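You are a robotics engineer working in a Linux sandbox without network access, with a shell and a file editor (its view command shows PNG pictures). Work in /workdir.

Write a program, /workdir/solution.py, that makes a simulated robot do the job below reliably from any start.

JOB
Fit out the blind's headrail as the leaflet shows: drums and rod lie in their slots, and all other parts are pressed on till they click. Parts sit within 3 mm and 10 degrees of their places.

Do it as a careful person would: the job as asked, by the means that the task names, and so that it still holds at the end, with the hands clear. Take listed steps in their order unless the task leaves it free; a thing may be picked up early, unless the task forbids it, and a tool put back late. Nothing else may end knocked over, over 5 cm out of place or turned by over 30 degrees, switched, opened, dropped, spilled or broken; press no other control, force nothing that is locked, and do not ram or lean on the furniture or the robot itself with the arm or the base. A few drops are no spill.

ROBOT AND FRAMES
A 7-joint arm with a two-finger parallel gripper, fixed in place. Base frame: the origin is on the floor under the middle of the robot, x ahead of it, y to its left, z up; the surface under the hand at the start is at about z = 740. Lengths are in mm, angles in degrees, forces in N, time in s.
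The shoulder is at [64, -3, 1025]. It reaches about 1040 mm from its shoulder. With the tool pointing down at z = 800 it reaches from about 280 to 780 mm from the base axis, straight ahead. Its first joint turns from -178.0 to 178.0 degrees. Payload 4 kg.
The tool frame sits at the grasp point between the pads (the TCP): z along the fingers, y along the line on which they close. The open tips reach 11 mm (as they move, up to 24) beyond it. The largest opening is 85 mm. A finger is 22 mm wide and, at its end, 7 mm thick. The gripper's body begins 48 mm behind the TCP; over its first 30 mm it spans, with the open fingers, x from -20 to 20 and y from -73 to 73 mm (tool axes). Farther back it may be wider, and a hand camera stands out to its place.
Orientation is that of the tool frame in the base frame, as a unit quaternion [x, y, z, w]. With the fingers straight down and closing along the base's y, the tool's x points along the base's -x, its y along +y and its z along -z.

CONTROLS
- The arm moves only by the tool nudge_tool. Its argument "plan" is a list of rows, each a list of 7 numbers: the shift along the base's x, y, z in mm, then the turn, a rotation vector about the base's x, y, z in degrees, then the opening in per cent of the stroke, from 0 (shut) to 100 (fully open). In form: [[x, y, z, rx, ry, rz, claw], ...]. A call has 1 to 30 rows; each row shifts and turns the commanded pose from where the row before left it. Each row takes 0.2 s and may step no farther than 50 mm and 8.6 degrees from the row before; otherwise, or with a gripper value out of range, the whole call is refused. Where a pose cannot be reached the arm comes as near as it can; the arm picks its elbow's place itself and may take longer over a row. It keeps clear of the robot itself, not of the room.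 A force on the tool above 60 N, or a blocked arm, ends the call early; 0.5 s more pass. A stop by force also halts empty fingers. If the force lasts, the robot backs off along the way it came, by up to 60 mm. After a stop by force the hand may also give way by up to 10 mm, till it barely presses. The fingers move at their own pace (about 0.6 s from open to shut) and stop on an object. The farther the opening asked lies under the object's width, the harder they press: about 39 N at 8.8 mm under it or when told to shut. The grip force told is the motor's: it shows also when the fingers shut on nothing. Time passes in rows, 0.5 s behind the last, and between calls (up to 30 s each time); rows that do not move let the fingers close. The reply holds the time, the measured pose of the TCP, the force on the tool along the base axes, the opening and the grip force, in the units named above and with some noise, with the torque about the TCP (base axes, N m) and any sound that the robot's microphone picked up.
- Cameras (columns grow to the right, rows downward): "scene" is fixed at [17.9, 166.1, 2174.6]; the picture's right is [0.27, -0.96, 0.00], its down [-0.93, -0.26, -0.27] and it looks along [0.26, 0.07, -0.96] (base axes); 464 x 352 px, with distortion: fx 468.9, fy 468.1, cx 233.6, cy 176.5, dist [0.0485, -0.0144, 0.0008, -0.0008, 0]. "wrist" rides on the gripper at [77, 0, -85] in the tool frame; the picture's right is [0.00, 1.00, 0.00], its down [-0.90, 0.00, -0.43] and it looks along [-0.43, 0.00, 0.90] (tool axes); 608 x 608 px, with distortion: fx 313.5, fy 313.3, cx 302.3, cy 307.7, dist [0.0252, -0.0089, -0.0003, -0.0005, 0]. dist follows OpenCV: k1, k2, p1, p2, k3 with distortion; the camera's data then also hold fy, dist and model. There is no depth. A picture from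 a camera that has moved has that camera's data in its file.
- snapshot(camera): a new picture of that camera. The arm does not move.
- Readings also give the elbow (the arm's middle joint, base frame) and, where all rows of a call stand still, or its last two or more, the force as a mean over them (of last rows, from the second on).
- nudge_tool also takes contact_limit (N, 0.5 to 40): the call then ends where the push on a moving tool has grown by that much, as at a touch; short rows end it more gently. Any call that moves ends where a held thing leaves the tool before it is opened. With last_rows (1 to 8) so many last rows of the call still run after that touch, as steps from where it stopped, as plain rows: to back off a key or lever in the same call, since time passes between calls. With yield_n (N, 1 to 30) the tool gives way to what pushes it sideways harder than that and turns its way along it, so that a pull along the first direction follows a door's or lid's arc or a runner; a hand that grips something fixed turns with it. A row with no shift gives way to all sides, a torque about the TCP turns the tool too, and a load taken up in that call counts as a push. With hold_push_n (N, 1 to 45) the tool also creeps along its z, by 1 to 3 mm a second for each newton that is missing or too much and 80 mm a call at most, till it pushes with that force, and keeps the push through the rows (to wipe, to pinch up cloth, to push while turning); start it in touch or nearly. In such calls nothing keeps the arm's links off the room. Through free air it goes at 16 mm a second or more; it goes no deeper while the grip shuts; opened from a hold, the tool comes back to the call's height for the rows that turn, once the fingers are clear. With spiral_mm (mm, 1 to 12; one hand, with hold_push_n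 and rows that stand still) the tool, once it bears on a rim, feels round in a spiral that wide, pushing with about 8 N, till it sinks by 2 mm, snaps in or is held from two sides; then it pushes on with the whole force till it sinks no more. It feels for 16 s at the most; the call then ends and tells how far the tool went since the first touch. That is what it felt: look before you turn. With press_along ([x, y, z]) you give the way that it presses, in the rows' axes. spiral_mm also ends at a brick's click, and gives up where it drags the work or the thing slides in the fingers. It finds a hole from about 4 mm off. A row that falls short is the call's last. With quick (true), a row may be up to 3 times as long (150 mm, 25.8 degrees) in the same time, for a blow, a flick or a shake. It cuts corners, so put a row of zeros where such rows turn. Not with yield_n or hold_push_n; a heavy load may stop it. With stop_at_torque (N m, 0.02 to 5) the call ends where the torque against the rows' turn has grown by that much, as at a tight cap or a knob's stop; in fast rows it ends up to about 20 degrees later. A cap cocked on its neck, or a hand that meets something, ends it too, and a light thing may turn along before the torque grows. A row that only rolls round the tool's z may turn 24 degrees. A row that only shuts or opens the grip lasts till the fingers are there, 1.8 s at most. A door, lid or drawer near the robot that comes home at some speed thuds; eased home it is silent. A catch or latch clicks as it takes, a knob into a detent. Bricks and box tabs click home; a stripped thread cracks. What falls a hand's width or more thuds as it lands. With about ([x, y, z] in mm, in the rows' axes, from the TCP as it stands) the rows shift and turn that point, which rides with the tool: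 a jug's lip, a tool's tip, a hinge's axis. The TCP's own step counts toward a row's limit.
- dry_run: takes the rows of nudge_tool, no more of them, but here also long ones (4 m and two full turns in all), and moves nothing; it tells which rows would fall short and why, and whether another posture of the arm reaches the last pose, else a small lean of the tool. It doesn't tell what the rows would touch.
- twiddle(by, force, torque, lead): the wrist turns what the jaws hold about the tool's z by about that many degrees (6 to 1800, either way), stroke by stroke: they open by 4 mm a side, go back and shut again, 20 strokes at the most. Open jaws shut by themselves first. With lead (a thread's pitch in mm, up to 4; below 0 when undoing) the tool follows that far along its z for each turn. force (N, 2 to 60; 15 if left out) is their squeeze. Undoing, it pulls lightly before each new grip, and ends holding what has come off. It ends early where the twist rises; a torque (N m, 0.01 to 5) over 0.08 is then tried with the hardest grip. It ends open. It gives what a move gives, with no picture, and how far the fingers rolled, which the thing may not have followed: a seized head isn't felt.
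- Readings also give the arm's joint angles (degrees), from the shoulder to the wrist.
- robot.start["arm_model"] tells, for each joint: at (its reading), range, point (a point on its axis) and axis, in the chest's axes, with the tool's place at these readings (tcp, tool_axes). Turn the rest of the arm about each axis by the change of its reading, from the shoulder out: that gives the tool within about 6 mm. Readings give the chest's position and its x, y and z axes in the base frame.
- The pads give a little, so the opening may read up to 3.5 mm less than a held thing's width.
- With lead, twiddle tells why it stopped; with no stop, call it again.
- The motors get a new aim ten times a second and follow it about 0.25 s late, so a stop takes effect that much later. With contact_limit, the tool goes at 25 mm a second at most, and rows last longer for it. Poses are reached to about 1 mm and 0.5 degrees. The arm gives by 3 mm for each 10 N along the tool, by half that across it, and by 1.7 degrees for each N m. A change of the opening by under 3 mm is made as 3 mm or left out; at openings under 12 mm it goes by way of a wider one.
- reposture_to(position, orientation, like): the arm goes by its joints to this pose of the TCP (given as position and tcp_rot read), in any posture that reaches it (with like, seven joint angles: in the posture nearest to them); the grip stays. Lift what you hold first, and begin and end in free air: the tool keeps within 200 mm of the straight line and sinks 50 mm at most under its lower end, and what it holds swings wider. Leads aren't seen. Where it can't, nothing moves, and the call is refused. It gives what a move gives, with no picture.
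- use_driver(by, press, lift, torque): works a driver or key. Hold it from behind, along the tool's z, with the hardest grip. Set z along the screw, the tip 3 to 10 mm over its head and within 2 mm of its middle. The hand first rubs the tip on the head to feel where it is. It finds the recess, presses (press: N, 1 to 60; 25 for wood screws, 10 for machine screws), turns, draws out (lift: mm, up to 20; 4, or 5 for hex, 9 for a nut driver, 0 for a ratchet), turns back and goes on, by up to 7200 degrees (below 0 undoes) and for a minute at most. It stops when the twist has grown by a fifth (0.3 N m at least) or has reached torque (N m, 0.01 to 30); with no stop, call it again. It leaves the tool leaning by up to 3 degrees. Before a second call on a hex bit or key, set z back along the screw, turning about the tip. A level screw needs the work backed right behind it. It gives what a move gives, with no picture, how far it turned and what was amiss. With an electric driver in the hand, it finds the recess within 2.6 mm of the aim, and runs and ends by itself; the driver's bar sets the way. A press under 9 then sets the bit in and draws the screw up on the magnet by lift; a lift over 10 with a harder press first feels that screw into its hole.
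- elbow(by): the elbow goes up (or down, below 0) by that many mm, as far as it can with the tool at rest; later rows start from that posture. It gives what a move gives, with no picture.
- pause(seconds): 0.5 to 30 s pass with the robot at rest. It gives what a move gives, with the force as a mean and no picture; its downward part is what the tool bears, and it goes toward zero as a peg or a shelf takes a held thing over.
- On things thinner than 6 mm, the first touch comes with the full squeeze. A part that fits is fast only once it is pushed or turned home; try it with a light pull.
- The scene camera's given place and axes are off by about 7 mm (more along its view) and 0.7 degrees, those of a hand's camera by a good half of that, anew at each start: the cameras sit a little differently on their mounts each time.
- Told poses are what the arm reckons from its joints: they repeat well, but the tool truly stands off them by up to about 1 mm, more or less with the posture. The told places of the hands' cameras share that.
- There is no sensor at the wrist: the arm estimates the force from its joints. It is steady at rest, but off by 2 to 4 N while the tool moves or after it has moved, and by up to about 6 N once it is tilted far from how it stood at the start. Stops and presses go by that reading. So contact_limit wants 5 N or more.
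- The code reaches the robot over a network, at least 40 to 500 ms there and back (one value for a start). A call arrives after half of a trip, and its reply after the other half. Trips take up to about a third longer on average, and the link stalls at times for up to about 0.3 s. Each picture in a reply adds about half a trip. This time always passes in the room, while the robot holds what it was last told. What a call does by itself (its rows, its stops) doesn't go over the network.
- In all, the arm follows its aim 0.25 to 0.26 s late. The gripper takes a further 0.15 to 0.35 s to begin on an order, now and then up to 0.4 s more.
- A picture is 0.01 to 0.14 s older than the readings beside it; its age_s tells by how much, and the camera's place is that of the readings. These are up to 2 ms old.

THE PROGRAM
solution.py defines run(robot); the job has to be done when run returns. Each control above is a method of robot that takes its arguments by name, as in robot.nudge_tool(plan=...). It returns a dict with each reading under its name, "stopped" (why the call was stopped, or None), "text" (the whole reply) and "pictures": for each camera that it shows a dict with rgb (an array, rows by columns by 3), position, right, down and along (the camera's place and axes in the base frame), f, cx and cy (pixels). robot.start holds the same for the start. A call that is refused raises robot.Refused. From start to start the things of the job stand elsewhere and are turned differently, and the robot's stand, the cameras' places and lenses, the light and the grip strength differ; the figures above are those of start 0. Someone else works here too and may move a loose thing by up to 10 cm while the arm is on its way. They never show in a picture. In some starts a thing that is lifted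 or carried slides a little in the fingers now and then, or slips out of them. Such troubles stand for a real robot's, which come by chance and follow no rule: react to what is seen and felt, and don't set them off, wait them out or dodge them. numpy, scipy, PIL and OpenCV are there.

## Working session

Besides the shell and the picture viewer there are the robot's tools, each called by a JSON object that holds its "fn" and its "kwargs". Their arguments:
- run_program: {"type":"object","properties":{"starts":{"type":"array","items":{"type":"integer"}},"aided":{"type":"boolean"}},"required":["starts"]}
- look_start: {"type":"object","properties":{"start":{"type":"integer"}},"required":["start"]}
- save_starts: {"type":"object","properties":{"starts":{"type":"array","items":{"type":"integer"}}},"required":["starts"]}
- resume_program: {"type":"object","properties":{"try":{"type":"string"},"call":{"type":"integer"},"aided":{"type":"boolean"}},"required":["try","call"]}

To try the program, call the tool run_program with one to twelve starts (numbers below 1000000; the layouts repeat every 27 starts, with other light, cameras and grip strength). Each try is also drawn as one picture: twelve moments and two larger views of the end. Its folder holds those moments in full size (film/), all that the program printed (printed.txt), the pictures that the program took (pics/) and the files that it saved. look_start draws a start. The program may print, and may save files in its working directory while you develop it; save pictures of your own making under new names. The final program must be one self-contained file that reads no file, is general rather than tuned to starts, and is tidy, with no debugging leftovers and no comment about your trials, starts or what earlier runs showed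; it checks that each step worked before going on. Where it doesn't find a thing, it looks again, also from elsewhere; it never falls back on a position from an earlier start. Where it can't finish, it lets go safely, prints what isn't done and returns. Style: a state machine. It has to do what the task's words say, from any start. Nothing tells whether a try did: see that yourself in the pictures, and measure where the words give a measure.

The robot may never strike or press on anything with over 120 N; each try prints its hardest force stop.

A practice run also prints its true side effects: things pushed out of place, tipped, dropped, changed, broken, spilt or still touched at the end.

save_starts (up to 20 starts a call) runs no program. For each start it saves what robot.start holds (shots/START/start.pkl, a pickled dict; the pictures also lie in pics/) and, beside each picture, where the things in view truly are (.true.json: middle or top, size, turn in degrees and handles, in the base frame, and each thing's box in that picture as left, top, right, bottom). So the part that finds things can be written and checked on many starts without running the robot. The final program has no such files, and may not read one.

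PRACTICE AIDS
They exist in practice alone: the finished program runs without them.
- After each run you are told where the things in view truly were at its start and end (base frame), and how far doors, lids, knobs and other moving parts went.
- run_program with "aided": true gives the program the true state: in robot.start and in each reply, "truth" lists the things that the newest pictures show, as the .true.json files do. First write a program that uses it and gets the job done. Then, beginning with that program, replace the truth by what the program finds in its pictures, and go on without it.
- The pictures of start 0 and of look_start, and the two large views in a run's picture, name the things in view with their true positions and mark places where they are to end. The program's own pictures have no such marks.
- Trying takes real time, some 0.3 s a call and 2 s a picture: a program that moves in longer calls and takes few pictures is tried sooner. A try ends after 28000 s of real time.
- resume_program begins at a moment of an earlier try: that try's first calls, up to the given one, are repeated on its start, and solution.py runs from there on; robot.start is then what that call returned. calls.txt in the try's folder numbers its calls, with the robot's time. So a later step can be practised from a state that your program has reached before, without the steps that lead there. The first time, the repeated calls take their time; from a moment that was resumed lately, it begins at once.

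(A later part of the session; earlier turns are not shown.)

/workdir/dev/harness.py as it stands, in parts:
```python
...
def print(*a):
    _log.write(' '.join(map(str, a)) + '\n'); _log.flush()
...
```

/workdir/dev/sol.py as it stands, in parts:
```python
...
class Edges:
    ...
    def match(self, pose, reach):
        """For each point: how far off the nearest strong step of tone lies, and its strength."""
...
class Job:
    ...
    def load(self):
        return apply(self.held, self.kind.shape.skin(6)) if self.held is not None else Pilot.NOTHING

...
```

```bash
cd /workdir && cat src/60_planner.py; cat dev/harness.py; cat dev/lg.sh
```

```text
# ------------------------------------------------------------------------------------ planning

@dataclass(eq=False)
class Grip:
    tool: np.ndarray            # the tool's pose in the part's frame
    width: float
    cost: float
    flat: bool                  # the pads lie on flat faces; in a mere pinch the part may turn


@dataclass(frozen=True)
class Room:
    """How much room a grip is to have, and what it costs to make do with that."""
    slack: float                # how much wider than the part the fingers open
    margin: float               # from the fingers' sides to other things
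    under: float                # from their tips down to other things
    cost: float = 0.0


ROOMS = Room(16, 4, 2.5), Room(9, 2, 2, 2.0), Room(6, 1, 1.5, 6.0)
RAIL_ROOMS = Room(6, 2.5, 3.2), Room(6, 1, 3.2, 2.0)
LEAST_ROOM = Room(5, 0.5, 1.2)


@dataclass(eq=False)
class Plan:
    """How to take a part, and the pose to bring it to: its seat, or a place on the table."""
    part: Part
    grip: Grip
    room: Room
    target: np.ndarray
    seat: tuple = None
    path: list = ()             # of the tool from the grip to the target, if it can go straight
    cost: float = 0.0


def section(shape, axes):
    """Lines through a shape along the y of some axes, a mm apart: their x and z, and the y at
    which they enter and leave."""
    corners = apply(inv(axes), shape.corners)
    low, high = corners.min(0) + 0.4, corners.max(0) - 0.4
    lines = grid(span(low[0], high[0], 1), [0], span(low[2], high[2], 1))
    first, last = np.full(len(lines), np.inf), np.full(len(lines), -np.inf)
    for planes in shape.planes:
        planes = planes @ axes
        rate = np.where(abs(planes[:, 1]) < 1e-9, 1e-9, planes[:, 1])
        reach = -(lines @ planes[:, :3].T + planes[:, 3]) / rate
        enter, leave = reach[:, rate < 0].max(1), reach[:, rate > 0].min(1)
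        hit = enter < leave
        first[hit], last[hit] = np.minimum(first, enter)[hit], np.maximum(last, leave)[hit]
    return lines[first < last][:, ::2], first[first < last], last[first < last]


def find_grips(kind, axes, flat):
    """The sound grips on a part with the tool's axes given in its frame, and their mirror images."""
    lines, first, last = section(kind.shape, axes)
    weight = apply(inv(axes), kind.weight_centre)[::2]
    top, bottom, found = lines[:, 1].min(), lines[:, 1].max(), []
    for x, tip in itertools.product(weight[0] + np.arange(-60, 61, 2),
                                    np.arange(top + 4, min(top + 36, bottom + 5), 1.5)):
        aside, behind = abs(lines[:, 0] - x), tip - lines[:, 1]
        swept, pad = (aside < 12.5) & (behind > -1.5), (aside < 10.5) & (behind > 0.5)
        if pad.sum() < 25:
            continue
        low, high = first[swept].min(), last[swept].max()
        if flat:
            touch = lines[pad & (first < low + 0.2) & (last > high - 0.2)]
            if len(touch) < 25 or norm(touch.std(0)) < 3:
                continue
            cost = max(14 - np.sqrt(len(touch)), 0) / 2 + max(8 - norm(touch.std(0)), 0)
        else:
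            sides = lines[pad & (first < low + 0.7)], lines[pad & (last > high - 0.7)]
            if min(map(len, sides)) < 5:
                continue
            touch = np.array([side.mean(0) for side in sides])
            slant = norm(touch[0] - touch[1]) / (high - low)
            if slant > 0.45 or abs(touch[:, 0] - x).max() > 9 or high - low > 68:
                continue
            cost = 10 * slant + 30 / np.sqrt(pad.sum())
        cost += 0.25 * abs(touch[:, 0].mean() - x) + 0.1 * norm(touch.mean(0) - weight)
        found.append(Grip(axes @ shift(x, (low + high) / 2, tip - tip_depth(high - low)), high - low, cost, flat))
    return found, [Grip(grip.tool @ turn(Z * 180), grip.width, grip.cost, flat) for grip in found]


def grip_axes(axis, angle):
    """Tool axes that close along one of a part's axes and point at an angle round it."""
    closing, along = np.eye(3)[axis], np.eye(3)[axis - 1]
    return turn(closing * angle) @ frame(np.zeros(3), along, np.cross(closing, along))


@functools.lru_cache(maxsize=None)
def flat_grips(kind, axis, angle):
    return find_grips(kind, grip_axes(axis, angle), True)


def turns_left(up):
    """How often a part that rests with this axis up has to be turned over to stand upright."""
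    return int((angle_between(up, Z) + 80) // 90)


class Site:
    """The room for the hand round a part in some pose."""

    def __init__(self, world, part, pose):
        self.pose, middle = pose, apply(pose, part.kind.shape.centre)
        self.others = world.heights(middle, 700, 0.5, without=part)
        self.own = Heights([(part.kind.shape, pose)], middle, 2 * part.kind.shape.radius + 20, 0.5)

    def has_room(self, grip, room):
        """Whether the hand keeps off other things, shut and open."""
        tool = self.pose @ grip.tool
        if not above_table(tool, grip.width):
            return False
        fingers, rest = gripper_skin(round(grip.width + room.slack))
        return (self.others.gap(apply(tool, fingers), room.margin) > room.under
                and self.others.gap(apply(tool, gripper_skin(round(grip.width))[0]), room.margin) > room.under
                and self.others.gap(apply(tool, rest), room.margin + 2) > room.under + 2)

    def admits(self, grip, room):
        """Whether the hand can come down to a grip and shut."""
        return self.has_room(grip, room) and self.own.gap(
            apply(self.pose @ grip.tool, np.vstack(gripper_skin(round(grip.width + room.slack)))), 1) > 1


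def above_table(tool, width):
    """Whether the hand keeps off the bare table."""
    fingers, rest = (shape.corners @ tool[2, :3] for shape in (gripper_shape(round(width)), WRIST_AND_CAMERAS))
    return tool[2, 3] + min(fingers.min() - 2, rest.min() - 8) > TABLE


@dataclass(eq=False)
class Way:
    """Grips with the same axes, for bringing a part to its seat or to a pose on the bare table."""
    cost: float
    grips: list
    pose: np.ndarray
    seat: Site = None
    room: Room = None

    def admits(self, grip):
        return self.seat.admits(grip, self.room) if self.seat else above_table(self.pose @ grip.tool, grip.width)


class Planner:
    """Chooses grips, and places to turn parts over."""

    FITTING = {0: 0, 10: 1, 20: 2, 30: 3}                           # the cost of each lean of the hand
    SHIFTING = {0: 0, 15: 1, 30: 2, 45: 3, 60: 4}
    TURNING = {25: 0, 30: 0.5, 20: 1.5, 60: 1.5, 65: 1.5, 70: 3}
    SWING = 2                                                       # its strain, see straight_carry()
    HANDLING = 10                                                   # the cost of setting a part down once more

    def __init__(self, world, kinematics):
        self.world, self.kinematics = world, kinematics

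    def strain(self, tool):
        return self.kinematics.posture(raised(tool, 80), [tool])[1]

    def straight_carry(self, start, end):
        """A straight path up from one pose of the tool and down to another, and its strain.
        Where there is none, the arm has to swing from one posture into another."""
        lifted = raised(start, 80)
        options = [(path, self.kinematics.posture(lifted, path)[1]) for path in
                   ([start, lifted, *path, end] for path in straight_paths(lifted, raised(end, 80)))]
        path, strain = min(options, key=lambda option: option[1] + 0.01 * len(option[0]))
        return (path, strain) if strain < 1.4 else ([start], self.SWING + max(self.strain(start), self.strain(end)))

    def plans(self, part, seat):
        """Ways to get a part into its seat, or else nearer to that, best first."""
        site = Site(self.world, part, part.pose)
        yield from self.feasible(part, site, seat, [*self.fittings(part, seat), *self.turnings(part)])
        yield from self.feasible(part, site, seat, self.pinches(part))

    def flat_ways(self, part, axis, leans):
        """The lists of grips along one of a part's axes, with the cost of their lean."""
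        level = min(range(0, 360, 5), key=lambda angle: (part.pose @ grip_axes(axis, angle))[2, 2])
        for lean in {*leans, *(-lean for lean in leans)} if abs(part.up[axis]) < 0.6 else ():
            for grips in flat_grips(part.kind, axis, (level + lean) % 360):
                yield leans[abs(lean)], grips

    def fittings(self, part, seat):
        for symmetry in part.kind.symmetries if part.up[2] > 0.8 else ():
            place = Site(self.world, part, self.world.rail @ shift(seat) @ symmetry)
            for axis, room in itertools.product((0, 1), RAIL_ROOMS):
                for cost, grips in self.flat_ways(part, axis, self.FITTING):
                    yield Way(cost + room.cost, [g for g in grips if g.tool[2, 2] < -0.8], place.pose, place, room)

    def turnings(self, part):
        for up in part.kind.ups:
            leans = self.SHIFTING if angle_between(up, part.up) < 50 else self.TURNING
            if turns_left(up) < turns_left(part.up) + (leans is self.SHIFTING):
                for axis in np.flatnonzero(abs(up) < 0.05):
                    for cost, grips in self.flat_ways(part, axis, leans):
                        yield Way(cost + self.HANDLING * (1 + turns_left(up)), grips,
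                                  raised(part.kind.resting(up), TABLE))

    def pinches(self, part):
        lowest = apply(part.pose, part.kind.shape.corners)[:, 2].min()
        rest = shift(-part.middle[:2], TABLE - lowest) @ part.pose
        for yaw, lean in itertools.product(range(0, 180, 15), (0, 15, -15, 30, -30, 50, -50)):
            tool = turn(Z * yaw) @ turn(Y * (180 + lean))
            for grips in find_grips(part.kind, inv(shift(-part.pose[:3, 3]) @ part.pose) @ tool, False):
                yield Way(abs(lean) / 15, grips, rest)

    def feasible(self, part, site, seat, ways):
        """A plan for each way that has a grip with room at both ends and is in reach, best first."""
        options = [(way.cost + grip.cost + room.cost, way, grip, room)
                   for way in ways for grip in way.grips for room in ROOMS]
        settled, waiting = set(), []
        for cost, way, grip, room in sorted(options, key=lambda option: option[0]):
            while waiting and waiting[0].cost < cost:
                yield waiting.pop(0)
            if way not in settled and way.admits(grip) and site.admits(grip, room):
                settled.add(way)
                if max(self.strain(place.pose @ grip.tool) for place in (site, way.seat) if place) > 1.6:
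                    continue
                target = way.pose if way.seat else self.free_place(part, grip, way.pose)
                if target is not None:
                    path, strain = self.straight_carry(part.pose @ grip.tool, target @ grip.tool)
                    waiting.append(Plan(part, grip, room, target, way.seat and seat, path, cost + 3 * strain))
                    waiting.sort(key=lambda plan: plan.cost)
        yield from waiting

    def still_suits(self, plan, grip):
        """Whether a part that is held like this can go to the plan's target."""
        tool, part = plan.target @ grip.tool, plan.part
        if self.strain(tool) > 2:
            return False
        if plan.seat:
            return tool[2, 2] < -0.8 and Site(self.world, part, plan.target).has_room(grip, LEAST_ROOM)
        things = self.world.heights(tool[:3, 3], 800, 2, without=part, floor=TABLE - 20)
        hand = apply(tool, np.vstack(gripper_skin(round(grip.width + ROOMS[0].slack))))
        return (above_table(raised(tool, 1.5), grip.width) and things.gap(hand, 4) > 2 and
                (part.kind is ROD or things.gap(apply(plan.target, part.kind.shape.skin(6)), 6) > 0))

    def set_down(self, part, grip):
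        """A plan for leaving a part that is in the fingers on the table, or None."""
        def cost(up):
            return 60 * turns_left(up) + angle_between(up, -grip.tool[:3, 2])

        for up in sorted(part.kind.ups, key=cost):
            rest = raised(part.kind.resting(up), TABLE)
            if above_table(rest @ grip.tool, grip.width) or part.kind is ROD:
                target = self.free_place(part, grip, rest)
                if target is not None:
                    return Plan(part, grip, ROOMS[0], target)
        return None

    def sidestep(self, part):
        """The small level step that takes a part farthest from anything that it could catch on."""
        things = self.world.heights(part.middle, 160, 0.5, without=part)
        outline = apply(part.pose, part.kind.shape.skin(3))
        steps = grid((0, -2.5, 2.5), (0, -2.5, 2.5), [0])
        return steps[np.argmax([min(things.elbow_room(outline + step).min(), 4) for step in steps])][:2]

    def next_grips(self, kind, rest):
        """The best grips for turning over a part that rests like this on a bare table."""
        found = []
        for way in self.turnings(Part(kind, rest)):
            if turns_left(way.pose[2, :3]) < turns_left(rest[2, :3]):
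                found += [min(((way.cost + grip.cost, grip) for grip in way.grips if way.admits(grip)
                               and above_table(rest @ grip.tool, grip.width)),
                              key=lambda option: option[0], default=(np.inf, None))]
        return [grip for cost, grip in sorted(found, key=lambda option: option[0])[:2] if grip]

    def free_place(self, part, grip, rest):
        """A pose on the table where the hand can leave a part and take it up again, or None."""
        rail = self.world.rail
        if part.kind is ROD:
            return rail @ shift(ROD_STORE) @ turn(Z * 180 * (part.pose[:3, 0] @ rail[:3, 0] < 0))
        things = self.world.heights(rail[:3, 3], 1800, 3, without=part, floor=TABLE - 20)
        spots = self.world.ground()
        free = things.elbow_room(spots)
        cost = (0.04 * norm(spots - part.middle, axis=1) - np.minimum(free, 80)
                + 0.15 * np.maximum(abs(norm(spots[:, :2], axis=1) - 550) - 100, 0))

        def suits(pose, grip):
            tool = pose @ grip.tool
            hand = apply(tool, np.vstack(gripper_skin(round(grip.width + ROOMS[0].slack))))
            return self.kinematics.within_reach(tool) and things.gap(hand, 12) > 12 and self.strain(tool) < 0.6

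        onward, tried, found = self.next_grips(part.kind, rest), [], []
        heading = (part.pose @ grip.tool)[:3, 1]
        for spot in spots[[k for k in np.argsort(cost) if free[k] > 45]]:
            if len(tried) < 60 and len(found) < 40 and all(norm(spot - other) > 35 for other in tried):
                tried.append(spot)
                poses = [shift(spot[:2], 0) @ turn(Z * yaw) @ rest for yaw in range(0, 360, 20)]
                for pose in sorted(poses, key=lambda pose: -(pose @ grip.tool)[:3, 1] @ heading):
                    if suits(pose, grip) and (not onward or any(suits(pose, other) for other in onward)):
                        if self.straight_carry(part.pose @ grip.tool, pose @ grip.tool)[1] < 0.9:
                            return pose
                        found.append(pose)
        return found[0] if found else None


# ---- development harness
import pickle, time, builtins
np.set_printoptions(precision=2, suppress=True, linewidth=200)
_log = open('log.txt', 'w'); _rec = []; _job = [None]; _t = [0]
def print(*a):
    _log.write(' '.join(map(str, a)) + '\n'); _log.flush()
def _f(v): return '[' + ' '.join('%.1f' % x for x in v) + ']'
class _Robot:
    def __init__(s, r): s.r, s.start, s.Refused, s.n, s.pics = r, r.start, r.Refused, 0, 0
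    def call(s, name, k):
        s.n += 1
        try: r = getattr(s.r, name)(**k)
        except s.Refused as e: print('    REFUSED', name, e, _f(k.get('position', [])), _f(k.get('like', [])), 'from', _f(_job[0].arm.joints)); raise
        _t[0] = r.get('t', _t[0])
        if name == 'snapshot':
            j = _job[0]; w = j.world
            _rec.append(dict(pic=r['pictures'][k['camera']], truth=r.get('truth'), opening=j.arm.opening, mount=j.arm.mount.pose.copy(), state=j._state, rail=w.rail, leaflet=w.leaflet, wood=w.wood,
                             parts=[(p.kind.name, p.pose, p.seat) for p in w.parts], held=j.held, kind=j.kind and j.kind.name, seat=j.seat, n=s.n))
            print('    pic', len(_rec) - 1)
        else:
            what = _f(np.sum(k['plan'], 0)[:6]) + ' c%.0f' % k['plan'][-1][6] if name == 'nudge_tool' else name[:4]
            heard = [l for l in r['text'].split('\n') if 'heard' in l]
            print('    %d %s -> %s F%s o%.1f' % (s.n, what, _f(r['position']), _f(r.get('mean force', r['force'])), r['opening']), (r['stopped'] or '')[:90], *heard)
        return r
    def __getattr__(s, name): return lambda **k: s.call(name, k)
def _wrap(name):
    f = getattr(Job, name)
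    def g(self):
        self._state = name; t = time.process_time()
        print(name.upper(), 't=%.0f' % _t[0], self.kind.name if self.kind else '', self.seat or '')
        r = f(self)
        if name == 'approach':
            p = self.plan; T = self.part.pose @ p.grip.tool
            print('  plan', 'seat' if p.seat else 'table', 'axis', _f(p.grip.tool[:3, 1]), 'lean %.0f>%.0f' % (angle_between(T[:3, 2], -Z), angle_between((p.target @ p.grip.tool)[:3, 2], -Z)), 'tip', _f(apply(p.grip.tool, [0, 0, tip_depth(p.grip.width)])), 'w%.1f' % p.grip.width, 'slack', p.room.slack, 'flat' if p.grip.flat else 'PINCH', 'edges %.2f' % self.part.match.edges, 'path', len(p.path))
        if time.process_time() - t > 5: print('  cpu %.0f' % (time.process_time() - t))
        return r
    setattr(Job, name, g)
for _s in State:
    if hasattr(Job, _s.value): _wrap(_s.value)
_hp = Evidence.held_part
def _tr(self, part, *a, **k):
    p = _hp(self, part, *a, **k); T = inv(self.view.tool)
    print('  track', _f(difference(T @ part.pose, T @ p.pose)), 'edges %.2f colour %.2f' % (p.match.edges, p.match.colour)); return p
Evidence.held_part = _tr
_ras = Job.rail_as_seen
def _rs(self, *a, **k):
    r = _ras(self, *a, **k); S = shift(self.seat)
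    print('  rail', _f(difference(S, inv(self.world.rail) @ r @ S))); return r
Job.rail_as_seen = _rs
def run(robot):
    import traceback
    job = _job[0] = Job(_Robot(robot)); job._state = ''
    try: job.run()
    except Exception: print(traceback.format_exc()); builtins.print(traceback.format_exc()[-600:])
    finally:
        for r in _rec: r['pic'] = dict(r['pic'], rgb=cv2.imencode('.png', np.asarray(r['pic']['rgb'], np.uint8))[1])
        pickle.dump(dict(rec=_rec, told=job.arm.mount.told, start={k: v for k, v in robot.start.items() if k != 'pictures'}), open('rec.pkl', 'wb'))
        builtins.print('left', len(job.open_seats()), 'troubles', sum(job.troubles.values()), 'cpu %.0f' % time.process_time())
#!/bin/bash
# brief log: no call lines except stops / sounds
f=$(ls -d /workdir/runs/$1*/log.txt | head -1)
awk '/^    [0-9]+ /{ if ($0 ~ /heard|stopped|left/ && $0 !~ /changed by as much/) print; next } /^    pic/{printf "[p%s]", $2; next} /^CHOOSE|cpu/{next} {print}' $f | cut -c1-${2:-170}
```

```bash
cd /workdir && sed -n 20,60p runs/017_start1/log.txt | cut -c1-260
```

```text
    17 [-190.7 187.4 0.0 -0.0 -0.0 24.4] c100 -> [467.8 410.8 985.4] F[-2.0 -0.6 0.5] o85.2 
    pic 7
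    19 [-182.3 162.2 -16.1 12.5 -8.2 23.0] c100 -> [285.3 572.9 969.3] F[-0.2 -0.4 1.7] o85.2 
    pic 8
  cpu 34
CHOOSE t=53  
EXAMINE t=53 drum cradle (-155, 0, 18)
    21 [46.2 -33.1 -112.8 -13.7 6.2 -5.2] c100 -> [331.9 539.0 855.7] F[-0.6 -2.4 -0.5] o85.2 
    pic 9
CHOOSE t=86 drum cradle (-155, 0, 18)
APPROACH t=86 drum cradle (-155, 0, 18)
    23 [0.0 0.0 0.0 0.0 0.0 0.0] c59 -> [331.9 539.1 856.1] F[-1.0 -2.1 -0.3] o50.4 
    24 [22.6 45.5 -20.4 -0.0 -0.0 51.2] c59 -> [354.6 584.7 836.1] F[-1.8 0.1 0.5] o50.4 
    pic 10
  plan seat axis [1.0 0.0 0.0] lean 0>0 tip [0.0 0.0 10.7] w34.0 slack 16 flat edges 0.76 path 8
GRASP t=96 drum cradle (-155, 0, 18)
    26 [0.1 -0.2 0.0 -0.0 0.0 0.0] c59 -> [354.5 584.7 836.1] F[-1.7 0.2 0.6] o50.4 
    27 [0.0 0.0 -37.9 -0.0 -0.0 0.0] c59 -> [354.7 584.8 797.6] F[-0.2 -0.9 -0.5] o49.9 
    28 [0.0 0.0 -23.2 -0.0 -0.0 0.0] c59 -> [354.8 584.6 774.2] F[-0.5 -0.8 0.7] o49.9 
drum cradle: the fingers met something on their way down
RECOVER t=101 drum cradle (-155, 0, 18)
    29 [0.0 0.0 61.1 0.0 0.0 0.0] c59 -> [355.1 584.1 835.4] F[-0.7 -1.0 -0.1] o49.9 
CHOOSE t=103 drum cradle (-155, 0, 18)
EXAMINE t=103 drum cradle (-155, 0, 18)
    30 [45.1 -22.5 20.5 0.0 0.0 38.8] c59 -> [399.6 562.1 856.5] F[-1.2 -0.6 1.2] o50.4 
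    pic 11
CHOOSE t=106 drum cradle (-155, 0, 18)
APPROACH t=106 drum cradle (-155, 0, 18)
    32 [0.0 0.0 0.0 0.0 0.0 0.0] c59 -> [399.4 562.2 856.5] F[-1.2 -0.7 1.3] o50.4 
    33 [-45.5 23.0 -20.5 -0.0 0.0 -38.7] c59 -> [354.5 585.8 835.9] F[-0.7 -1.4 1.0] o49.9 
    pic 12
  plan seat axis [1.0 0.0 0.0] lean 0>0 tip [0.0 0.0 10.7] w34.0 slack 16 flat edges 0.73 path 8
GRASP t=114 drum cradle (-155, 0, 18)
    35 [0.5 -0.5 0.0 -0.0 -0.0 -0.0] c59 -> [354.5 585.8 836.0] F[-0.8 -1.4 1.0] o49.9 
    36 [0.0 0.0 -37.9 0.0 0.0 -0.0] c59 -> [354.7 585.5 797.6] F[-2.1 -0.1 0.9] o49.9 
    37 [0.0 0.0 -23.2 0.0 0.0 -0.0] c59 -> [354.3 585.1 774.1] F[0.0 -0.1 0.6] o49.9 
drum cradle: the fingers met something on their way down
RECOVER t=119 drum cradle (-155, 0, 18)
    38 [0.0 0.0 61.1 0.0 0.0 0.0] c59 -> [354.9 585.4 835.6] F[-1.8 -1.7 -1.7] o49.9 
CHOOSE t=121 drum cradle (-155, 0, 18)
EXAMINE t=121 drum cradle (-155, 0, 18)
```

```bash
cd /workdir && sed -n 1,22p runs/017_start1/log.txt | cut -c1-260; head -40 runs/017_start1/calls.txt | cut -c1-250; ls runs/017_start1
```

```text
FIND_RAIL t=0  
    1 [-30.9 212.2 106.9 9.6 4.4 -130.4] c100 -> [476.2 220.4 1122.3] F[0.3 -0.9 -0.4] o85.2 
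    2 [-4.3 29.3 14.8 1.2 -1.4 -18.0] c100 -> [471.9 250.0 1137.4] F[-0.3 -0.3 0.1] o85.2 
    pic 0
  cpu 7
SURVEY t=10  
    4 [-366.0 167.9 -152.7 -12.2 7.8 51.8] c100 -> [105.0 418.5 984.9] F[-0.4 -0.3 -0.4] o85.2 
    pic 1
    6 [222.9 -189.0 -0.0 -0.0 -0.0 52.1] c100 -> [327.5 229.4 985.2] F[-0.5 -2.9 -0.1] o85.2 
    pic 2
    8 [110.8 -94.7 -0.0 -0.0 0.0 -140.6] c100 -> [438.6 133.9 985.2] F[-1.1 -1.1 0.3] o85.2 
    9 [61.1 -52.3 -0.0 0.0 0.0 -77.6] c100 -> [499.5 80.9 985.1] F[-1.5 0.1 -0.1] o85.2 
    pic 3
    11 [172.2 -222.0 -0.0 -0.0 -0.0 70.5] c100 -> [671.9 -141.3 984.6] F[0.1 -0.1 0.7] o85.2 
    pic 4
    13 [94.4 193.4 -47.7 -2.0 -29.8 17.0] c100 -> [766.5 53.0 937.2] F[-1.1 0.5 0.9] o85.2 
    pic 5
    15 [-106.9 171.2 47.8 -6.6 29.2 16.1] c100 -> [658.5 223.9 985.4] F[-2.2 -1.3 0.4] o85.2 
    pic 6
    17 [-190.7 187.4 0.0 -0.0 -0.0 24.4] c100 -> [467.8 410.8 985.4] F[-2.0 -0.6 0.5] o85.2 
    pic 7
    19 [-182.3 162.2 -16.1 12.5 -8.2 23.0] c100 -> [285.3 572.9 969.3] F[-0.2 -0.4 1.7] o85.2 
1 8.8 s nudge_tool
2 10.5 s nudge_tool
3 10.7 s snapshot
4 19.8 s nudge_tool
5 20.0 s snapshot
6 23.3 s nudge_tool
7 23.6 s snapshot
8 30.5 s nudge_tool
9 34.7 s nudge_tool
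10 34.9 s snapshot
11 39.2 s nudge_tool
12 39.5 s snapshot
13 42.5 s nudge_tool
14 42.8 s snapshot
15 45.8 s nudge_tool
16 46.0 s snapshot
17 49.3 s nudge_tool
18 49.5 s snapshot
19 53.0 s nudge_tool
20 53.2 s snapshot
21 85.7 s nudge_tool
22 85.9 s snapshot
23 92.3 s nudge_tool
24 95.8 s nudge_tool
25 96.2 s snapshot
26 97.6 s nudge_tool
27 99.2 s nudge_tool
28 101.2 s nudge_tool
29 103.2 s nudge_tool
30 106.1 s nudge_tool
31 106.3 s snapshot
32 110.8 s nudge_tool
33 113.8 s nudge_tool
34 114.1 s snapshot
35 115.5 s nudge_tool
36 117.1 s nudge_tool
37 119.0 s nudge_tool
38 121.0 s nudge_tool
39 127.8 s nudge_tool
40 128.9 s nudge_tool
calls.txt
film
film.png
log.txt
pics
printed.txt
rec.pkl
solution.py
```

```bash
cd /workdir && sed -n 1,110p runs/017_start2/log.txt | cut -c1-220
```

```text
FIND_RAIL t=0  
    1 [74.0 152.5 81.1 -0.1 0.0 138.2] c100 -> [547.7 -116.2 1126.8] F[0.9 -0.1 0.4] o85.1 
    2 [17.9 36.8 19.6 -0.0 -0.0 33.4] c100 -> [565.6 -79.2 1146.8] F[0.0 0.0 1.0] o85.1 
    pic 0
  cpu 7
SURVEY t=11  
    4 [-236.6 395.4 -167.9 0.0 0.0 58.6] c100 -> [329.6 316.7 979.4] F[-0.1 0.5 1.4] o85.1 
    pic 1
    6 [26.9 -284.5 -0.1 0.0 0.0 52.5] c100 -> [357.3 31.5 979.0] F[-0.1 -0.5 0.8] o85.1 
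    pic 2
    8 [4.9 -136.0 -0.1 -0.0 -0.0 -138.7] c100 -> [362.9 -104.9 979.3] F[1.4 0.6 0.4] o85.1 
    9 [3.2 -89.1 -0.0 -0.0 0.0 -90.9] c100 -> [367.1 -193.6 979.4] F[-0.5 -0.7 1.2] o85.1 
    pic 3
    11 [-33.4 -280.3 -0.1 0.0 -0.0 67.0] c100 -> [333.9 -474.5 979.1] F[0.4 -0.1 1.2] o85.1 
    pic 4
    13 [246.0 32.1 -16.0 -11.4 -9.6 19.7] c100 -> [579.8 -442.3 963.0] F[-0.3 -0.3 1.2] o85.1 
    pic 5
    15 [1.7 232.0 16.1 7.6 12.8 18.7] c100 -> [581.3 -210.0 979.7] F[0.6 0.0 1.3] o85.1 
    pic 6
    17 [-1.2 265.1 0.1 0.0 -0.0 28.2] c100 -> [580.1 55.2 979.5] F[1.1 -0.3 0.3] o85.1 
    pic 7
    19 [44.5 268.5 0.1 0.0 -0.0 23.7] c100 -> [624.8 322.9 979.0] F[0.6 0.2 0.9] o85.1 
    pic 8
  cpu 38
CHOOSE t=56  
EXAMINE t=56 drum cradle (-155, 0, 18)
    21 [-258.3 -303.7 -128.7 0.0 0.0 73.7] c100 -> [367.3 18.3 850.4] F[0.3 0.9 0.7] o85.1 
    pic 9
CHOOSE t=91 drum cradle (-155, 0, 18)
APPROACH t=91 drum cradle (-155, 0, 18)
    23 [0.0 0.0 0.0 0.0 0.0 0.0] c59 -> [367.5 18.6 850.3] F[0.3 0.6 0.7] o50.4 
    24 [-12.2 48.8 -14.3 -7.7 4.7 -91.5] c59 -> [355.3 67.5 835.8] F[-0.2 -0.3 1.0] o50.0 
    pic 10
  plan seat axis [-1.0 -0.0 -0.0] lean 10>10 tip [0.0 1.6 11.9] w34.0 slack 16 flat edges 0.78 path 6
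  cpu 5
GRASP t=104 drum cradle (-155, 0, 18)
    26 [-0.5 0.3 0.0 0.0 -0.0 -0.0] c59 -> [354.3 67.0 835.8] F[-0.4 0.3 0.9] o50.0 
    27 [0.0 0.0 -37.9 0.0 0.0 0.0] c59 -> [354.2 67.4 797.8] F[-0.6 1.2 1.4] o50.0 
    28 [0.0 0.0 -23.4 0.0 0.0 0.0] c59 -> [354.5 67.1 773.9] F[0.6 0.7 1.0] o50.0 
drum cradle: the fingers met something on their way down
RECOVER t=111 drum cradle (-155, 0, 18)
    29 [0.0 0.0 61.3 0.0 0.0 0.0] c59 -> [354.2 67.5 835.7] F[-0.5 -0.1 0.6] o50.0 
CHOOSE t=113 drum cradle (-155, 0, 18)
EXAMINE t=113 drum cradle (-155, 0, 18)
    30 [12.2 -49.0 14.3 7.7 -4.7 91.6] c59 -> [367.7 19.5 849.8] F[-0.4 0.9 1.8] o50.0 
    31 repo -> [361.0 19.0 850.4] F[1.3 -0.2 1.0] o50.4 
    pic 11
  cpu 6
CHOOSE t=122 drum cradle (-155, 0, 18)
APPROACH t=122 drum cradle (-155, 0, 18)
    33 [0.0 0.0 0.0 0.0 0.0 0.0] c59 -> [361.0 19.0 850.3] F[1.3 -0.2 1.0] o50.4 
    34 [-11.4 48.4 -14.3 -7.7 4.7 -91.6] c59 -> [350.8 67.4 834.9] F[-0.2 -0.7 0.8] o50.0 
    pic 12
  plan seat axis [-1.0 -0.0 -0.0] lean 10>10 tip [0.0 1.6 11.9] w34.0 slack 16 flat edges 0.81 path 6
GRASP t=137 drum cradle (-155, 0, 18)
    36 [-0.0 -0.0 0.0 -0.0 -0.0 0.0] c59 -> [350.8 67.3 835.1] F[-0.2 -0.7 0.8] o50.0 
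    37 [0.0 0.0 -37.9 0.0 0.0 0.0] c59 -> [351.1 67.4 797.0] F[-0.1 0.6 0.9] o50.0 
    38 [0.0 0.0 -23.4 0.0 0.0 0.0] c59 -> [350.5 67.5 773.6] F[0.5 2.2 1.2] o50.0 
    39 [0.0 0.0 0.0 0.0 0.0 0.0] c0 -> [350.9 67.6 773.8] F[0.5 1.6 1.2] o34.0 
    40 [0.0 0.0 3.0 0.0 0.0 0.0] c0 -> [351.1 67.4 777.1] F[0.7 1.1 0.3] o34.0 
    41 [0.0 0.0 3.0 0.0 0.0 0.0] c0 -> [350.6 67.2 779.8] F[1.1 0.9 0.1] o34.0 
    42 [0.0 0.0 67.5 0.0 0.0 0.0] c0 -> [351.1 67.5 847.7] F[-0.2 0.3 0.0] o34.0 
CARRY t=151 drum cradle (-155, 0, 18)
    43 [148.7 7.4 6.2 0.0 0.0 -12.6] c0 -> [499.9 74.5 853.3] F[0.3 0.3 1.2] o34.0 
    pic 13
  track [-0.3 -0.1 0.1 0.2 0.2 0.3] edges 0.66 colour 0.68
LINE_UP t=154 drum cradle (-155, 0, 18)
    45 [0.4 0.0 0.0 -0.1 0.2 0.3] c0 -> [499.6 74.7 853.3] F[0.3 0.4 1.4] o34.0 
    46 [0.0 0.0 -17.0 -0.0 -0.0 0.0] c0 -> [499.8 74.9 837.0] F[0.0 -0.4 1.4] o34.0 
    pic 14
  track [-0.1 -0.0 0.1 0.1 0.1 0.0] edges 0.67 colour 0.67
  rail [-0.1 -0.3 -0.9 -0.0 -0.0 -0.0]
    48 [-0.1 0.1 0.0 -0.1 0.1 0.0] c0 -> [499.8 74.9 837.1] F[0.0 -0.4 1.5] o34.0 
INSERT t=164 drum cradle (-155, 0, 18)
    49 [0.0 0.0 -32.6 0.0 -0.0 0.0] c0 -> [499.6 74.8 803.6] F[1.4 -0.3 0.3] o34.0 
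    50 [0.0 0.0 -15.0 0.0 -0.0 0.0] c0 -> [499.4 75.0 792.9] F[-0.3 0.7 1.1] o34.0 stopped in row 10: the force on the tool changed by as much as was asked; the commanded po
    51 [0.0 0.0 0.0 0.0 0.0 0.0] c0 -> [499.4 75.0 792.9] F[-0.2 0.7 0.9] o34.0 
    52 [0.0 0.0 -2.0 0.0 0.0 0.0] c0 -> [499.5 75.0 792.9] F[-1.4 1.6 5.1] o34.0 
    53 [0.0 0.0 -2.0 0.0 0.0 0.0] c0 -> [499.6 75.0 792.8] F[-2.0 0.4 9.0] o34.0 
    54 [0.0 0.0 -2.0 0.0 0.0 0.0] c0 -> [499.6 75.1 792.7] F[-3.0 0.2 13.2] o34.0 
    55 [0.0 0.0 -2.0 0.0 0.0 0.0] c0 -> [499.7 75.1 792.6] F[-3.9 -0.0 17.2] o34.0 
    56 [0.0 0.0 -2.0 0.0 0.0 0.0] c0 -> [498.8 74.9 791.8] F[-6.6 0.4 20.4] o34.0  heard: snap
    57 [0.0 0.0 8.9 0.0 0.0 0.0] c0 -> [498.8 74.9 791.8] F[-2.0 1.4 1.6] o34.0 
    58 [0.0 0.0 0.0 0.0 0.0 0.0] c47 -> [500.1 74.4 791.7] F[0.1 0.8 0.9] o40.5 
    59 [0.0 0.0 10.0 0.0 0.0 0.0] c47 -> [499.8 74.4 801.6] F[0.5 0.4 1.1] o40.5 
    60 [0.0 0.0 35.4 0.0 0.0 0.0] c47 -> [500.2 74.6 837.0] F[1.5 0.1 0.7] o40.5 
VERIFY t=185 drum cradle (-155, 0, 18)
    pic 15
  rail [-0.1 -0.4 -0.8 -0.0 -0.0 -0.0]
  verify [-0.   0.1  1.3 -0.7  0.  -0.3] edges 0.72 clicks 1
CHOOSE t=185 drum cradle (-155, 0, 18)
EXAMINE t=185 drum cradle (0, 0, 18)
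drum cradle: there is no close view of it
RECOVER t=185 drum cradle (0, 0, 18)
    62 [0.0 0.0 0.0 0.0 0.0 0.0] c47 -> [500.2 74.7 836.7] F[1.5 0.0 0.9] o40.5 
CHOOSE t=187 drum cradle (0, 0, 18)
EXAMINE t=187 drum cradle (0, 0, 18)
drum cradle: there is no close view of it
RECOVER t=187 drum cradle (0, 0, 18)
    63 [0.0 0.0 0.0 0.0 0.0 0.0] c47 -> [500.2 74.7 836.7] F[1.5 -0.0 0.9] o40.5 
CHOOSE t=188 drum cradle (0, 0, 18)
EXAMINE t=188 drum cradle (0, 0, 18)
drum cradle: there is no close view of it
RECOVER t=188 drum cradle (0, 0, 18)
    64 [0.0 0.0 0.0 0.0 0.0 0.0] c47 -> [500.2 74.7 836.7] F[1.5 -0.0 0.9] o40.5 
CHOOSE t=189 drum cradle (0, 0, 18)
EXAMINE t=189 drum cradle (0, 0, 18)
drum cradle: there is no close view of it
RECOVER t=189 drum cradle (0, 0, 18)
    65 [0.0 0.0 0.0 0.0 0.0 0.0] c47 -> [500.2 74.7 836.7] F[1.5 -0.0 0.9] o40.5 
```

```bash
cd /workdir && cat > dev/drift.py <<'E'
import re,sys,pickle,numpy as np,glob
np.set_printoptions(precision=1,suppress=True,linewidth=200)
d=glob.glob('/workdir/runs/'+sys.argv[1]+'*')[0]
st=pickle.load(open(d+'/rec.pkl','rb'))['start']
aim=np.array(st['position'],float)
n=0
for l in open(d+'/log.txt'):
    m=re.match(r'    (\d+) (repo|\[.*?\]).*-> \[(.*?)\] F\S+ \S+ \S+ o\S+ ?(.*)',l)
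    if not m: continue
    p=np.array(m[3].split(),float)
    if m[2]=='repo': aim=p; print(m[1],'repo'); continue
    s=np.array(m[2][1:-1].split(),float)
    aim=aim+s[:3]
    if 'stopped' in m[4]: aim=p; print(m[1],'stop'); continue
    print(m[1],s,p-aim,m[4][:60])
    n+=1
    if n>int(sys.argv[2]): break
E
python3 dev/drift.py 017_start2 22; python3 dev/drift.py 017_start1 32; python3 dev/drift.py 017_start3 25
```

```text
1 [ 74.  152.5  81.1  -0.1   0.  138.2] [ 1.4  1.2 -0.1] 
2 [17.9 36.8 19.6 -0.  -0.  33.4] [1.4 1.4 0.3] 
4 [-236.6  395.4 -167.9    0.     0.    58.6] [2.  1.9 0.8] 
6 [  26.9 -284.5   -0.1    0.     0.    52.5] [2.8 1.2 0.5] 
8 [   4.9 -136.    -0.1   -0.    -0.  -138.7] [3.5 0.8 0.9] 
9 [  3.2 -89.1  -0.   -0.    0.  -90.9] [4.5 1.2 1. ] 
11 [ -33.4 -280.3   -0.1    0.    -0.    67. ] [4.7 0.6 0.8] 
13 [246.   32.1 -16.  -11.4  -9.6  19.7] [4.6 0.7 0.7] 
15 [  1.7 232.   16.1   7.6  12.8  18.7] [4.4 1.  1.3] 
17 [ -1.2 265.1   0.1   0.   -0.   28.2] [4.4 1.1 1. ] 
19 [ 44.5 268.5   0.1   0.   -0.   23.7] [4.6 0.3 0.4] 
21 [-258.3 -303.7 -128.7    0.     0.    73.7] [ 5.4 -0.6  0.5] 
23 [0. 0. 0. 0. 0. 0.] [ 5.6 -0.3  0.4] 
24 [-12.2  48.8 -14.3  -7.7   4.7 -91.5] [ 5.6 -0.2  0.2] 
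26 [-0.5  0.3  0.   0.  -0.  -0. ] [ 5.1 -1.   0.2] 
27 [  0.    0.  -37.9   0.    0.    0. ] [ 5.  -0.6  0.1] 
28 [  0.    0.  -23.4   0.    0.    0. ] [ 5.3 -0.9 -0.4] 
29 [ 0.   0.  61.3  0.   0.   0. ] [ 5.  -0.5  0.1] 
30 [ 12.2 -49.   14.3   7.7  -4.7  91.6] [ 6.3  0.5 -0.1] 
31 repo
33 [0. 0. 0. 0. 0. 0.] [ 0.   0.  -0.1] 
34 [-11.4  48.4 -14.3  -7.7   4.7 -91.6] [ 1.2  0.  -1.2] 
36 [-0. -0.  0. -0. -0.  0.] [ 1.2 -0.1 -1. ] 
37 [  0.    0.  -37.9   0.    0.    0. ] [ 1.5  0.  -1.2] 
1 [ -30.9  212.2  106.9    9.6    4.4 -130.4] [-0.7 -0.9  0.6] 
2 [ -4.3  29.3  14.8   1.2  -1.4 -18. ] [-0.7 -0.6  0.9] 
4 [-366.   167.9 -152.7  -12.2    7.8   51.8] [-1.6  0.   1.1] 
6 [ 222.9 -189.    -0.    -0.    -0.    52.1] [-2.  -0.1  1.4] 
8 [ 110.8  -94.7   -0.    -0.     0.  -140.6] [-1.7 -0.9  1.4] 
9 [ 61.1 -52.3  -0.    0.    0.  -77.6] [-1.9 -1.6  1.3] 
11 [ 172.2 -222.    -0.    -0.    -0.    70.5] [-1.7 -1.8  0.8] 
13 [ 94.4 193.4 -47.7  -2.  -29.8  17. ] [-1.5 -0.9  1.1] 
15 [-106.9  171.2   47.8   -6.6   29.2   16.1] [-2.6 -1.2  1.5] 
17 [-190.7  187.4    0.    -0.    -0.    24.4] [-2.6 -1.7  1.5] 
19 [-182.3  162.2  -16.1   12.5   -8.2   23. ] [-2.8 -1.8  1.5] 
21 [  46.2  -33.1 -112.8  -13.7    6.2   -5.2] [-2.4 -2.6  0.7] 
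23 [0. 0. 0. 0. 0. 0.] [-2.4 -2.5  1.1] 
24 [ 22.6  45.5 -20.4  -0.   -0.   51.2] [-2.3 -2.4  1.5] 
26 [ 0.1 -0.2  0.  -0.   0.   0. ] [-2.5 -2.2  1.5] 
27 [  0.    0.  -37.9  -0.   -0.    0. ] [-2.3 -2.1  0.9] 
28 [  0.    0.  -23.2  -0.   -0.    0. ] [-2.2 -2.3  0.7] 
29 [ 0.   0.  61.1  0.   0.   0. ] [-1.9 -2.8  0.8] 
30 [ 45.1 -22.5  20.5   0.    0.   38.8] [-2.5 -2.3  1.4] 
32 [0. 0. 0. 0. 0. 0.] [-2.7 -2.2  1.4] 
33 [-45.5  23.  -20.5  -0.    0.  -38.7] [-2.1 -1.6  1.3] 
35 [ 0.5 -0.5  0.  -0.  -0.  -0. ] [-2.6 -1.1  1.4] 
36 [  0.    0.  -37.9   0.    0.   -0. ] [-2.4 -1.4  0.9] 
37 [  0.    0.  -23.2   0.    0.   -0. ] [-2.8 -1.8  0.6] 
38 [ 0.   0.  61.1  0.   0.   0. ] [-2.2 -1.5  1. ] 
39 [ -43.6   21.7   19.8    0.    -0.  -136.5] [-2.8 -2.8  1.6] 
40 [-1.5  0.7  0.7 -0.  -0.  -4.7] [-2.3 -3.6  1.5] 
42 [0. 0. 0. 0. 0. 0.] [-2.2 -3.6  1.4] 
43 [ 43.2 -21.8 -19.8  -0.   -0.  136.7] [-1.8 -4.5  0.7] 
44 [ 1.5 -0.8 -0.7 -0.  -0.   4.7] [-2.3 -4.7  0.7] 
46 [ 0.5  0.   0.  -0.  -0.  -0.1] [-1.7 -4.7  0.8] 
47 [  0.    0.  -37.9   0.    0.    0. ] [-1.9 -4.8  0.3] 
48 [  0.    0.  -23.2   0.    0.    0. ] [-1.9 -4.9 -0.2] 
1 [ 178.5 -153.5   48.7    0.     0.   112.6] [-0.6 -0.1 -0.6] 
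3 [ 395.6  234.7 -168.8    0.     0.    42.5] [-0.1 -0.7 -1.5] 
5 [-270.2  -33.6    0.     0.     0.    75.2] [ 0.2 -1.7 -0.6] 
7 repo
9 [ -32.6 -240.8   -0.     0.     0.    83.5] [ 0.2 -1.  -0.4] 
11 [268.7  -4.8  -0.    0.    0.   24.9] [ 0.6 -0.1  0. ] 
13 [190.9  33.9 -46.1 -23.  -19.1  14.3] [ 0.6 -0.3  0.1] 
15 [-300.6   44.3  -82.3   23.9   17.9  -19.9] [ 1.  -0.8 -0.9] 
17 [0. 0. 0. 0. 0. 0.] [ 1.3 -0.8 -0.8] 
18 [ 23.8 -57.9 -17.7  -0.   -0.  -25.8] [ 1.9 -1.1 -0.7] 
20 [ 0.  -0.3  0.   0.   0.   0. ] [ 1.8 -0.8 -0.5] 
21 [  0.    0.  -37.9  -0.   -0.    0. ] [ 1.8 -1.1 -1.7] 
22 [  0.    0.  -29.4  -0.   -0.    0. ] [ 1.7 -0.7 -1.8] 
23 [ 0.   0.  67.3  0.   0.   0. ] [ 2.  -1.5 -1. ] 
24 [-42.8  -7.5  17.7   0.    0.  115.8] [ 1.2 -0.7 -1.7] 
26 [0. 0. 0. 0. 0. 0.] [ 1.2 -0.7 -1.7] 
27 [  43.     7.5  -17.7   -0.    -0.  -115.7] [ 2.1 -0.8 -1.7] 
29 [-0.7 -0.2  0.   0.  -0.   0.2] [ 1.7 -1.8 -1.2] 
30 [  0.    0.  -37.9  -0.   -0.   -0. ] [ 1.7 -1.4 -1.8] 
31 [  0.    0.  -29.4  -0.   -0.   -0. ] [ 1.6 -0.9 -1.9] 
32 [ 0.   0.  67.3  0.   0.   0. ] [ 1.6 -0.9 -1.6] 
33 [ 42.1  39.5  17.7   0.   -0.  -64.6] [ 1.7 -1.6 -1.3] 
35 [0. 0. 0. 0. 0. 0.] [ 1.6 -1.7 -1.4] 
36 [-41.9 -39.5 -17.7  -0.    0.   64.5] [ 1.  -1.3 -1.8] 
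38 [0.2 0.5 0.  0.  0.  0.1] [ 1.6 -1.2 -1.7] 
39 [  0.    0.  -37.9  -0.   -0.    0. ] [ 1.2 -1.2 -2.3] 
40 [  0.    0.  -29.4  -0.   -0.    0. ] [ 0.9 -1.1 -2.1] 
```

```bash
cd /workdir && cat dev/rec.py; cat src/47_world.py src/45_heights.py; sed -n 440,460p runs/017_start3/log.txt | cut -c1-200
```

```text
from util import *
KINDS={k.name:k for k in ORDER}
def load(d):
    d=d if '/' in d else sorted(glob.glob(f'/workdir/runs/{d}*'))[0]
    return pickle.load(open(d+'/rec.pkl','rb'))
def at(R,i):
    r=R['rec'][i];m=Mount.__new__(Mount);m.told=R['told'];m.pose=r['mount']
    v=View(dict(r['pic'],rgb=cv2.imdecode(r['pic']['rgb'],1)),m,r['opening']);w=World();w.rail,w.leaflet,w.wood=r['rail'],r['leaflet'],r['wood']
    w.parts=[Part(KINDS[n],p,Match(0,1,1),.5,True,s) for n,p,s in r['parts']];return r,v,w
def crop(im,u,h,k=1): 
    c=cv2.getRectSubPix(np.ascontiguousarray(im),(2*h,2*h),tuple(map(float,u)));return cv2.resize(c,None,fx=k,fy=k,interpolation=cv2.INTER_CUBIC) if k!=1 else c


class World:
    """What is known of the things on the table."""

    def __init__(self):
        self.rail = self.leaflet = self.wood = None
        self.parts = []             # without the one in the hand
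        self.footings = []          # places where parts were seen to lie on the table

    def bodies(self, without=None):
        return [(RAIL, self.rail), (RESTS, self.rail), (LEAFLET, self.leaflet)] + [
            part.body for part in self.parts if part is not without]

    def near(self, point, without=None):
        """The bodies that could hide something at a point."""
        return [(shape, pose) for shape, pose in self.bodies(without)
                if norm(apply(pose, shape.centre) - point) < shape.radius + 90]

    def heights(self, centre, size, cell, without=None, floor=TABLE):
        """Until the leaflet is found, it could stand anywhere."""
        if self.leaflet is None:
            return Heights([], centre, size, cell, TABLE + LEAFLET.corners[:, 2].max())
        return Heights(self.bodies(without) + [(LEAFLET_SPACE, self.leaflet)], centre, size, cell, floor)

    def loose(self, kind):
        return [part for part in self.parts if part.kind is kind and part.seat is None]

    def ground(self):
        """Places that are surely on the table, as they lie well between things that stood on it."""
        holders = apply(self.rail, grid((-RAIL_END, RAIL_END), (-65, 130), [0]))
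        sides = ConvexHull(np.vstack([holders, *self.footings])[:, :2]).equations
        spots = apply(self.rail, grid(span(-500, 500, 15), span(-300, 300, 15), [0]))
        return spots[(spots[:, :2] @ sides[:, :2].T + sides[:, 2]).max(1) < -20]

    def learn_wood(self, views):
        spots = apply(self.rail, grid(span(-400, 400, 20), span(-160, 140, 20), [0]))
        self.wood = np.median(np.vstack([
            read(view.logarithm, view.project(spots)[None])[0][view.shows(spots, self.bodies() + view.hand)]
            for view in views]), axis=0)

    def evidence(self, view, held=()):
        return Evidence(view, self.wood, view.cover([*view.hand, *held], 3),
                        view.cover(self.bodies()[:2], 2))

    def observe(self, view, held=()):
        """Bring the loose parts up to date with a view."""
        evidence = self.evidence(view, held)
        for part in [part for kind in SMALL for part in self.loose(kind)]:
            self.review(evidence, part)
        explained = view.cover(self.bodies()[2:], 3)
        for colour in COLOURS:
            tried = []
            while pixels := [pixel for pixel in evidence.blobs(colour, explained)
                             if self.within_range(view, pixel) and all(norm(pixel - p) > 6 for p in tried)]:
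                tried.append(pixels[0])
                spot = view.at_height(pixels[0], TABLE + 15)
                part = evidence.identify(colour, pixels[0], self.near(spot), explained)
                part.clarity = evidence.clarity(part)
                part.examined = part.match.good and part.clarity > 0.75
                if self.credible(part) and evidence.stands_out(part, explained):
                    self.parts.append(part)
                    self.footings += [part.middle] * bool(part.match.edges > 0.6)
                    explained |= view.cover([part.body], 3)

    def within_range(self, view, pixel):
        spot = view.at_height(pixel, TABLE + 15)
        return norm(spot - view.eye) < 520 and norm(spot[:2]) > 230 and view.frames(spot, 20)

    def credible(self, part):
        """Whether a part is there. Over the fixtures, whose colours mislead, more proof is needed."""
        points = apply(inv(self.rail) @ part.pose, part.kind.shape.surface[0][::10])
        clashes = (RAIL.contains(points) | RESTS.contains(points)).mean() > 0.03
        return part.clarity > 0.15 and part.match.edges > 0.3 and part.match.colour > (0.5 if clashes else 0.15)

    def review(self, evidence, part):
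        """Keep a part where a view bears it out, else forget it so that it is found anew."""
        clarity = evidence.clarity(part)
        if clarity > max(0.35, 0.5 * part.clarity):
            seen = evidence.refine(part, self.near(part.middle, part))
            if seen.match.good:
                if clarity > 0.8 * part.clarity or norm(seen.middle - part.middle) > 4:
                    part.pose, part.match, part.clarity = seen.pose, seen.match, clarity
            elif clarity > 0.9 * part.clarity or seen.match.colour < 0:
                self.parts.remove(part)

    def locate_rod(self, views):
        """Find the rod anew. The first view has to show it, and the others tell its height."""
        self.parts = [part for part in self.parts if part.kind is not ROD]
        images = [(view, np.where(view.cover(self.bodies()[2:]), np.float32(0),
                                  self.evidence(view).odds[GREY])) for view in views]
        score, bar = search_bar(images[:1], apply(self.rail, [0, 60, 19]), 2, 434, (0,), 5)
        if score < 0.4:
            return None

        def greyness(poses, line):
            points = np.array([apply(pose, line) for pose in poses])
            return sum(read(image, view.project(points)).mean(1) for view, image in images)

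        ends = views[0].project(apply(bar, [-217 * X, 217 * X]))
        left, right = ([views[0].at_height(end, TABLE + h) for h in span(3, 63, 2)] for end in ends)
        poses = [frame((a + b) / 2, np.cross(b - a, bar[:3, 1]), b - a) for a in left for b in right]
        inner, outer = (grid(span(-200, 200, 10), across, [0]) for across in ((-3, -2, 2, 3), (-5.5, -4.5, 4.5, 5.5)))
        bar = poses[np.argmax(greyness(poses, inner) - greyness(poses, outer))]
        poses, tips = [bar @ shift(x, 0, 0) for x in span(-30, 30, 0.5)], grid([-1, 1], [0], [0])
        inner, outer = (np.vstack([tips * (217 + side * x) for x in span(1, 15, 1)]) for side in (-1, 1))
        bar = poses[np.argmax(greyness(poses, inner) - greyness(poses, outer))] @ shift(0, 0, -3)
        pose, support = fit(views, ROD.shape, bar, (2, 3, 3, 0.01, 1, 1), bar, self.bodies(), (3, 2, 2, 1.5))
        self.parts.append(Part(ROD, pose, Match(0, support.mean(), score)))
        return self.parts[-1]



# ----------------------------------------------------------------------------------- obstacles

class Heights:
    """A map of the height of the table and of the bodies on it, round a point."""

    def __init__(self, bodies, centre, size, cell, floor=TABLE):
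        self.corner, self.cell = np.asarray(centre[:2]) - size / 2, cell
        self.top = np.full((int(size / cell) + 1,) * 2, floor, np.float32)
        self.grown = {}
        for shape, pose in bodies:
            if abs(apply(pose, shape.centre)[:2] - centre[:2]).max() < size / 2 + shape.radius:
                for piece, planes in zip(shape.pieces, shape.planes):
                    self.add(apply(pose, piece.reshape(-1, 3)), planes @ inv(pose))

    def add(self, corners, planes):
        cells = (corners[:, :2] - self.corner) / self.cell
        low = np.clip(np.floor(cells.min(0)), 0, len(self.top)).astype(int)
        high = np.clip(np.ceil(cells.max(0)) + 1, 0, len(self.top)).astype(int)
        if (high > low).all():
            mask = np.zeros(high - low, np.uint8)
            outline = cv2.convexHull(((cells - low)[:, ::-1] * 8).round().astype(np.int32))
            cv2.fillConvexPoly(mask, outline, 1, shift=3)
            places = (np.argwhere(mask) + low) * self.cell + self.corner
            roofs = planes[planes[:, 2] > 0.3]
            height = (-(places @ roofs[:, :2].T + roofs[:, 3]) / roofs[:, 2]).min(1, initial=corners[:, 2].max())
            window = self.top[low[0]:high[0], low[1]:high[1]]
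            window[mask > 0] = np.maximum(window[mask > 0], height)

    def at(self, values, points):
        cells = np.clip(((points[:, :2] - self.corner) / self.cell + 0.5).astype(int), 0, len(self.top) - 1)
        return values[cells[:, 0], cells[:, 1]]

    def gap(self, points, margin):
        """How far some points could sink before they come within a margin of something."""
        if margin not in self.grown:
            self.grown[margin] = cv2.dilate(self.top, disc(2 * round(margin / self.cell)))
        return (points[:, 2] - self.at(self.grown[margin], points)).min()

    def elbow_room(self, points):
        """How far each point lies from the nearest thing that stands on the table."""
        bare = (self.top <= TABLE).astype(np.uint8)
        return self.at(cv2.distanceTransform(bare, cv2.DIST_L2, 5), points) * self.cell
    255 [-414.7 159.7 -0.1 -0.1 0.0 -73.2] c0 -> [324.1 -277.4 840.5] F[0.7 1.1 0.5] o49.3 
    pic 55
  track [0.0 0.0 0.2 0.2 0.1 -0.1] edges 0.79 colour 0.85
  cpu 8
SET_DOWN t=769 tilt gear (-222, 0, 18)
    257 [0.0 0.1 0.0 0.2 -0.0 -0.2] c0 -> [324.4 -277.2 840.3] F[0.9 0.7 0.6] o49.3 
    258 [0.0 0.0 -67.9 -0.0 -0.0 0.0] c0 -> [324.4 -277.8 773.5] F[0.4 1.8 -0.2] o49.3 
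    259 [0.0 0.0 -7.5 -0.0 -0.0 0.0] c0 -> [325.1 -277.1 765.9] F[-0.3 2.3 1.1] o49.3 
    260 [0.0 0.0 0.0 0.0 0.0 0.0] c77 -> [325.2 -277.2 765.9] F[0.1 1.9 0.1] o65.2 
    261 [0.0 0.0 10.0 0.0 0.0 0.0] c77 -> [324.8 -277.2 775.4] F[0.2 1.1 0.2] o65.2 
    262 [0.0 0.0 58.6 0.0 0.0 0.0] c77 -> [324.5 -277.4 833.7] F[-0.3 -0.6 -0.3] o65.2 
    pic 56
CHOOSE t=788 tilt gear (-222, 0, 18)
EXAMINE t=788 tilt gear (-222, 0, 18)
tilt gear: there is no close view of it
RECOVER t=788 tilt gear (-222, 0, 18)
    264 [0.0 0.0 0.0 0.0 0.0 0.0] c77 -> [324.5 -277.4 833.7] F[-0.4 -0.6 -0.4] o65.2 
CHOOSE t=793 tilt gear (-222, 0, 18)
EXAMINE t=793 tilt gear (-222, 0, 18)
tilt gear: there is no close view of it
RECOVER t=793 tilt gear (-222, 0, 18)
```

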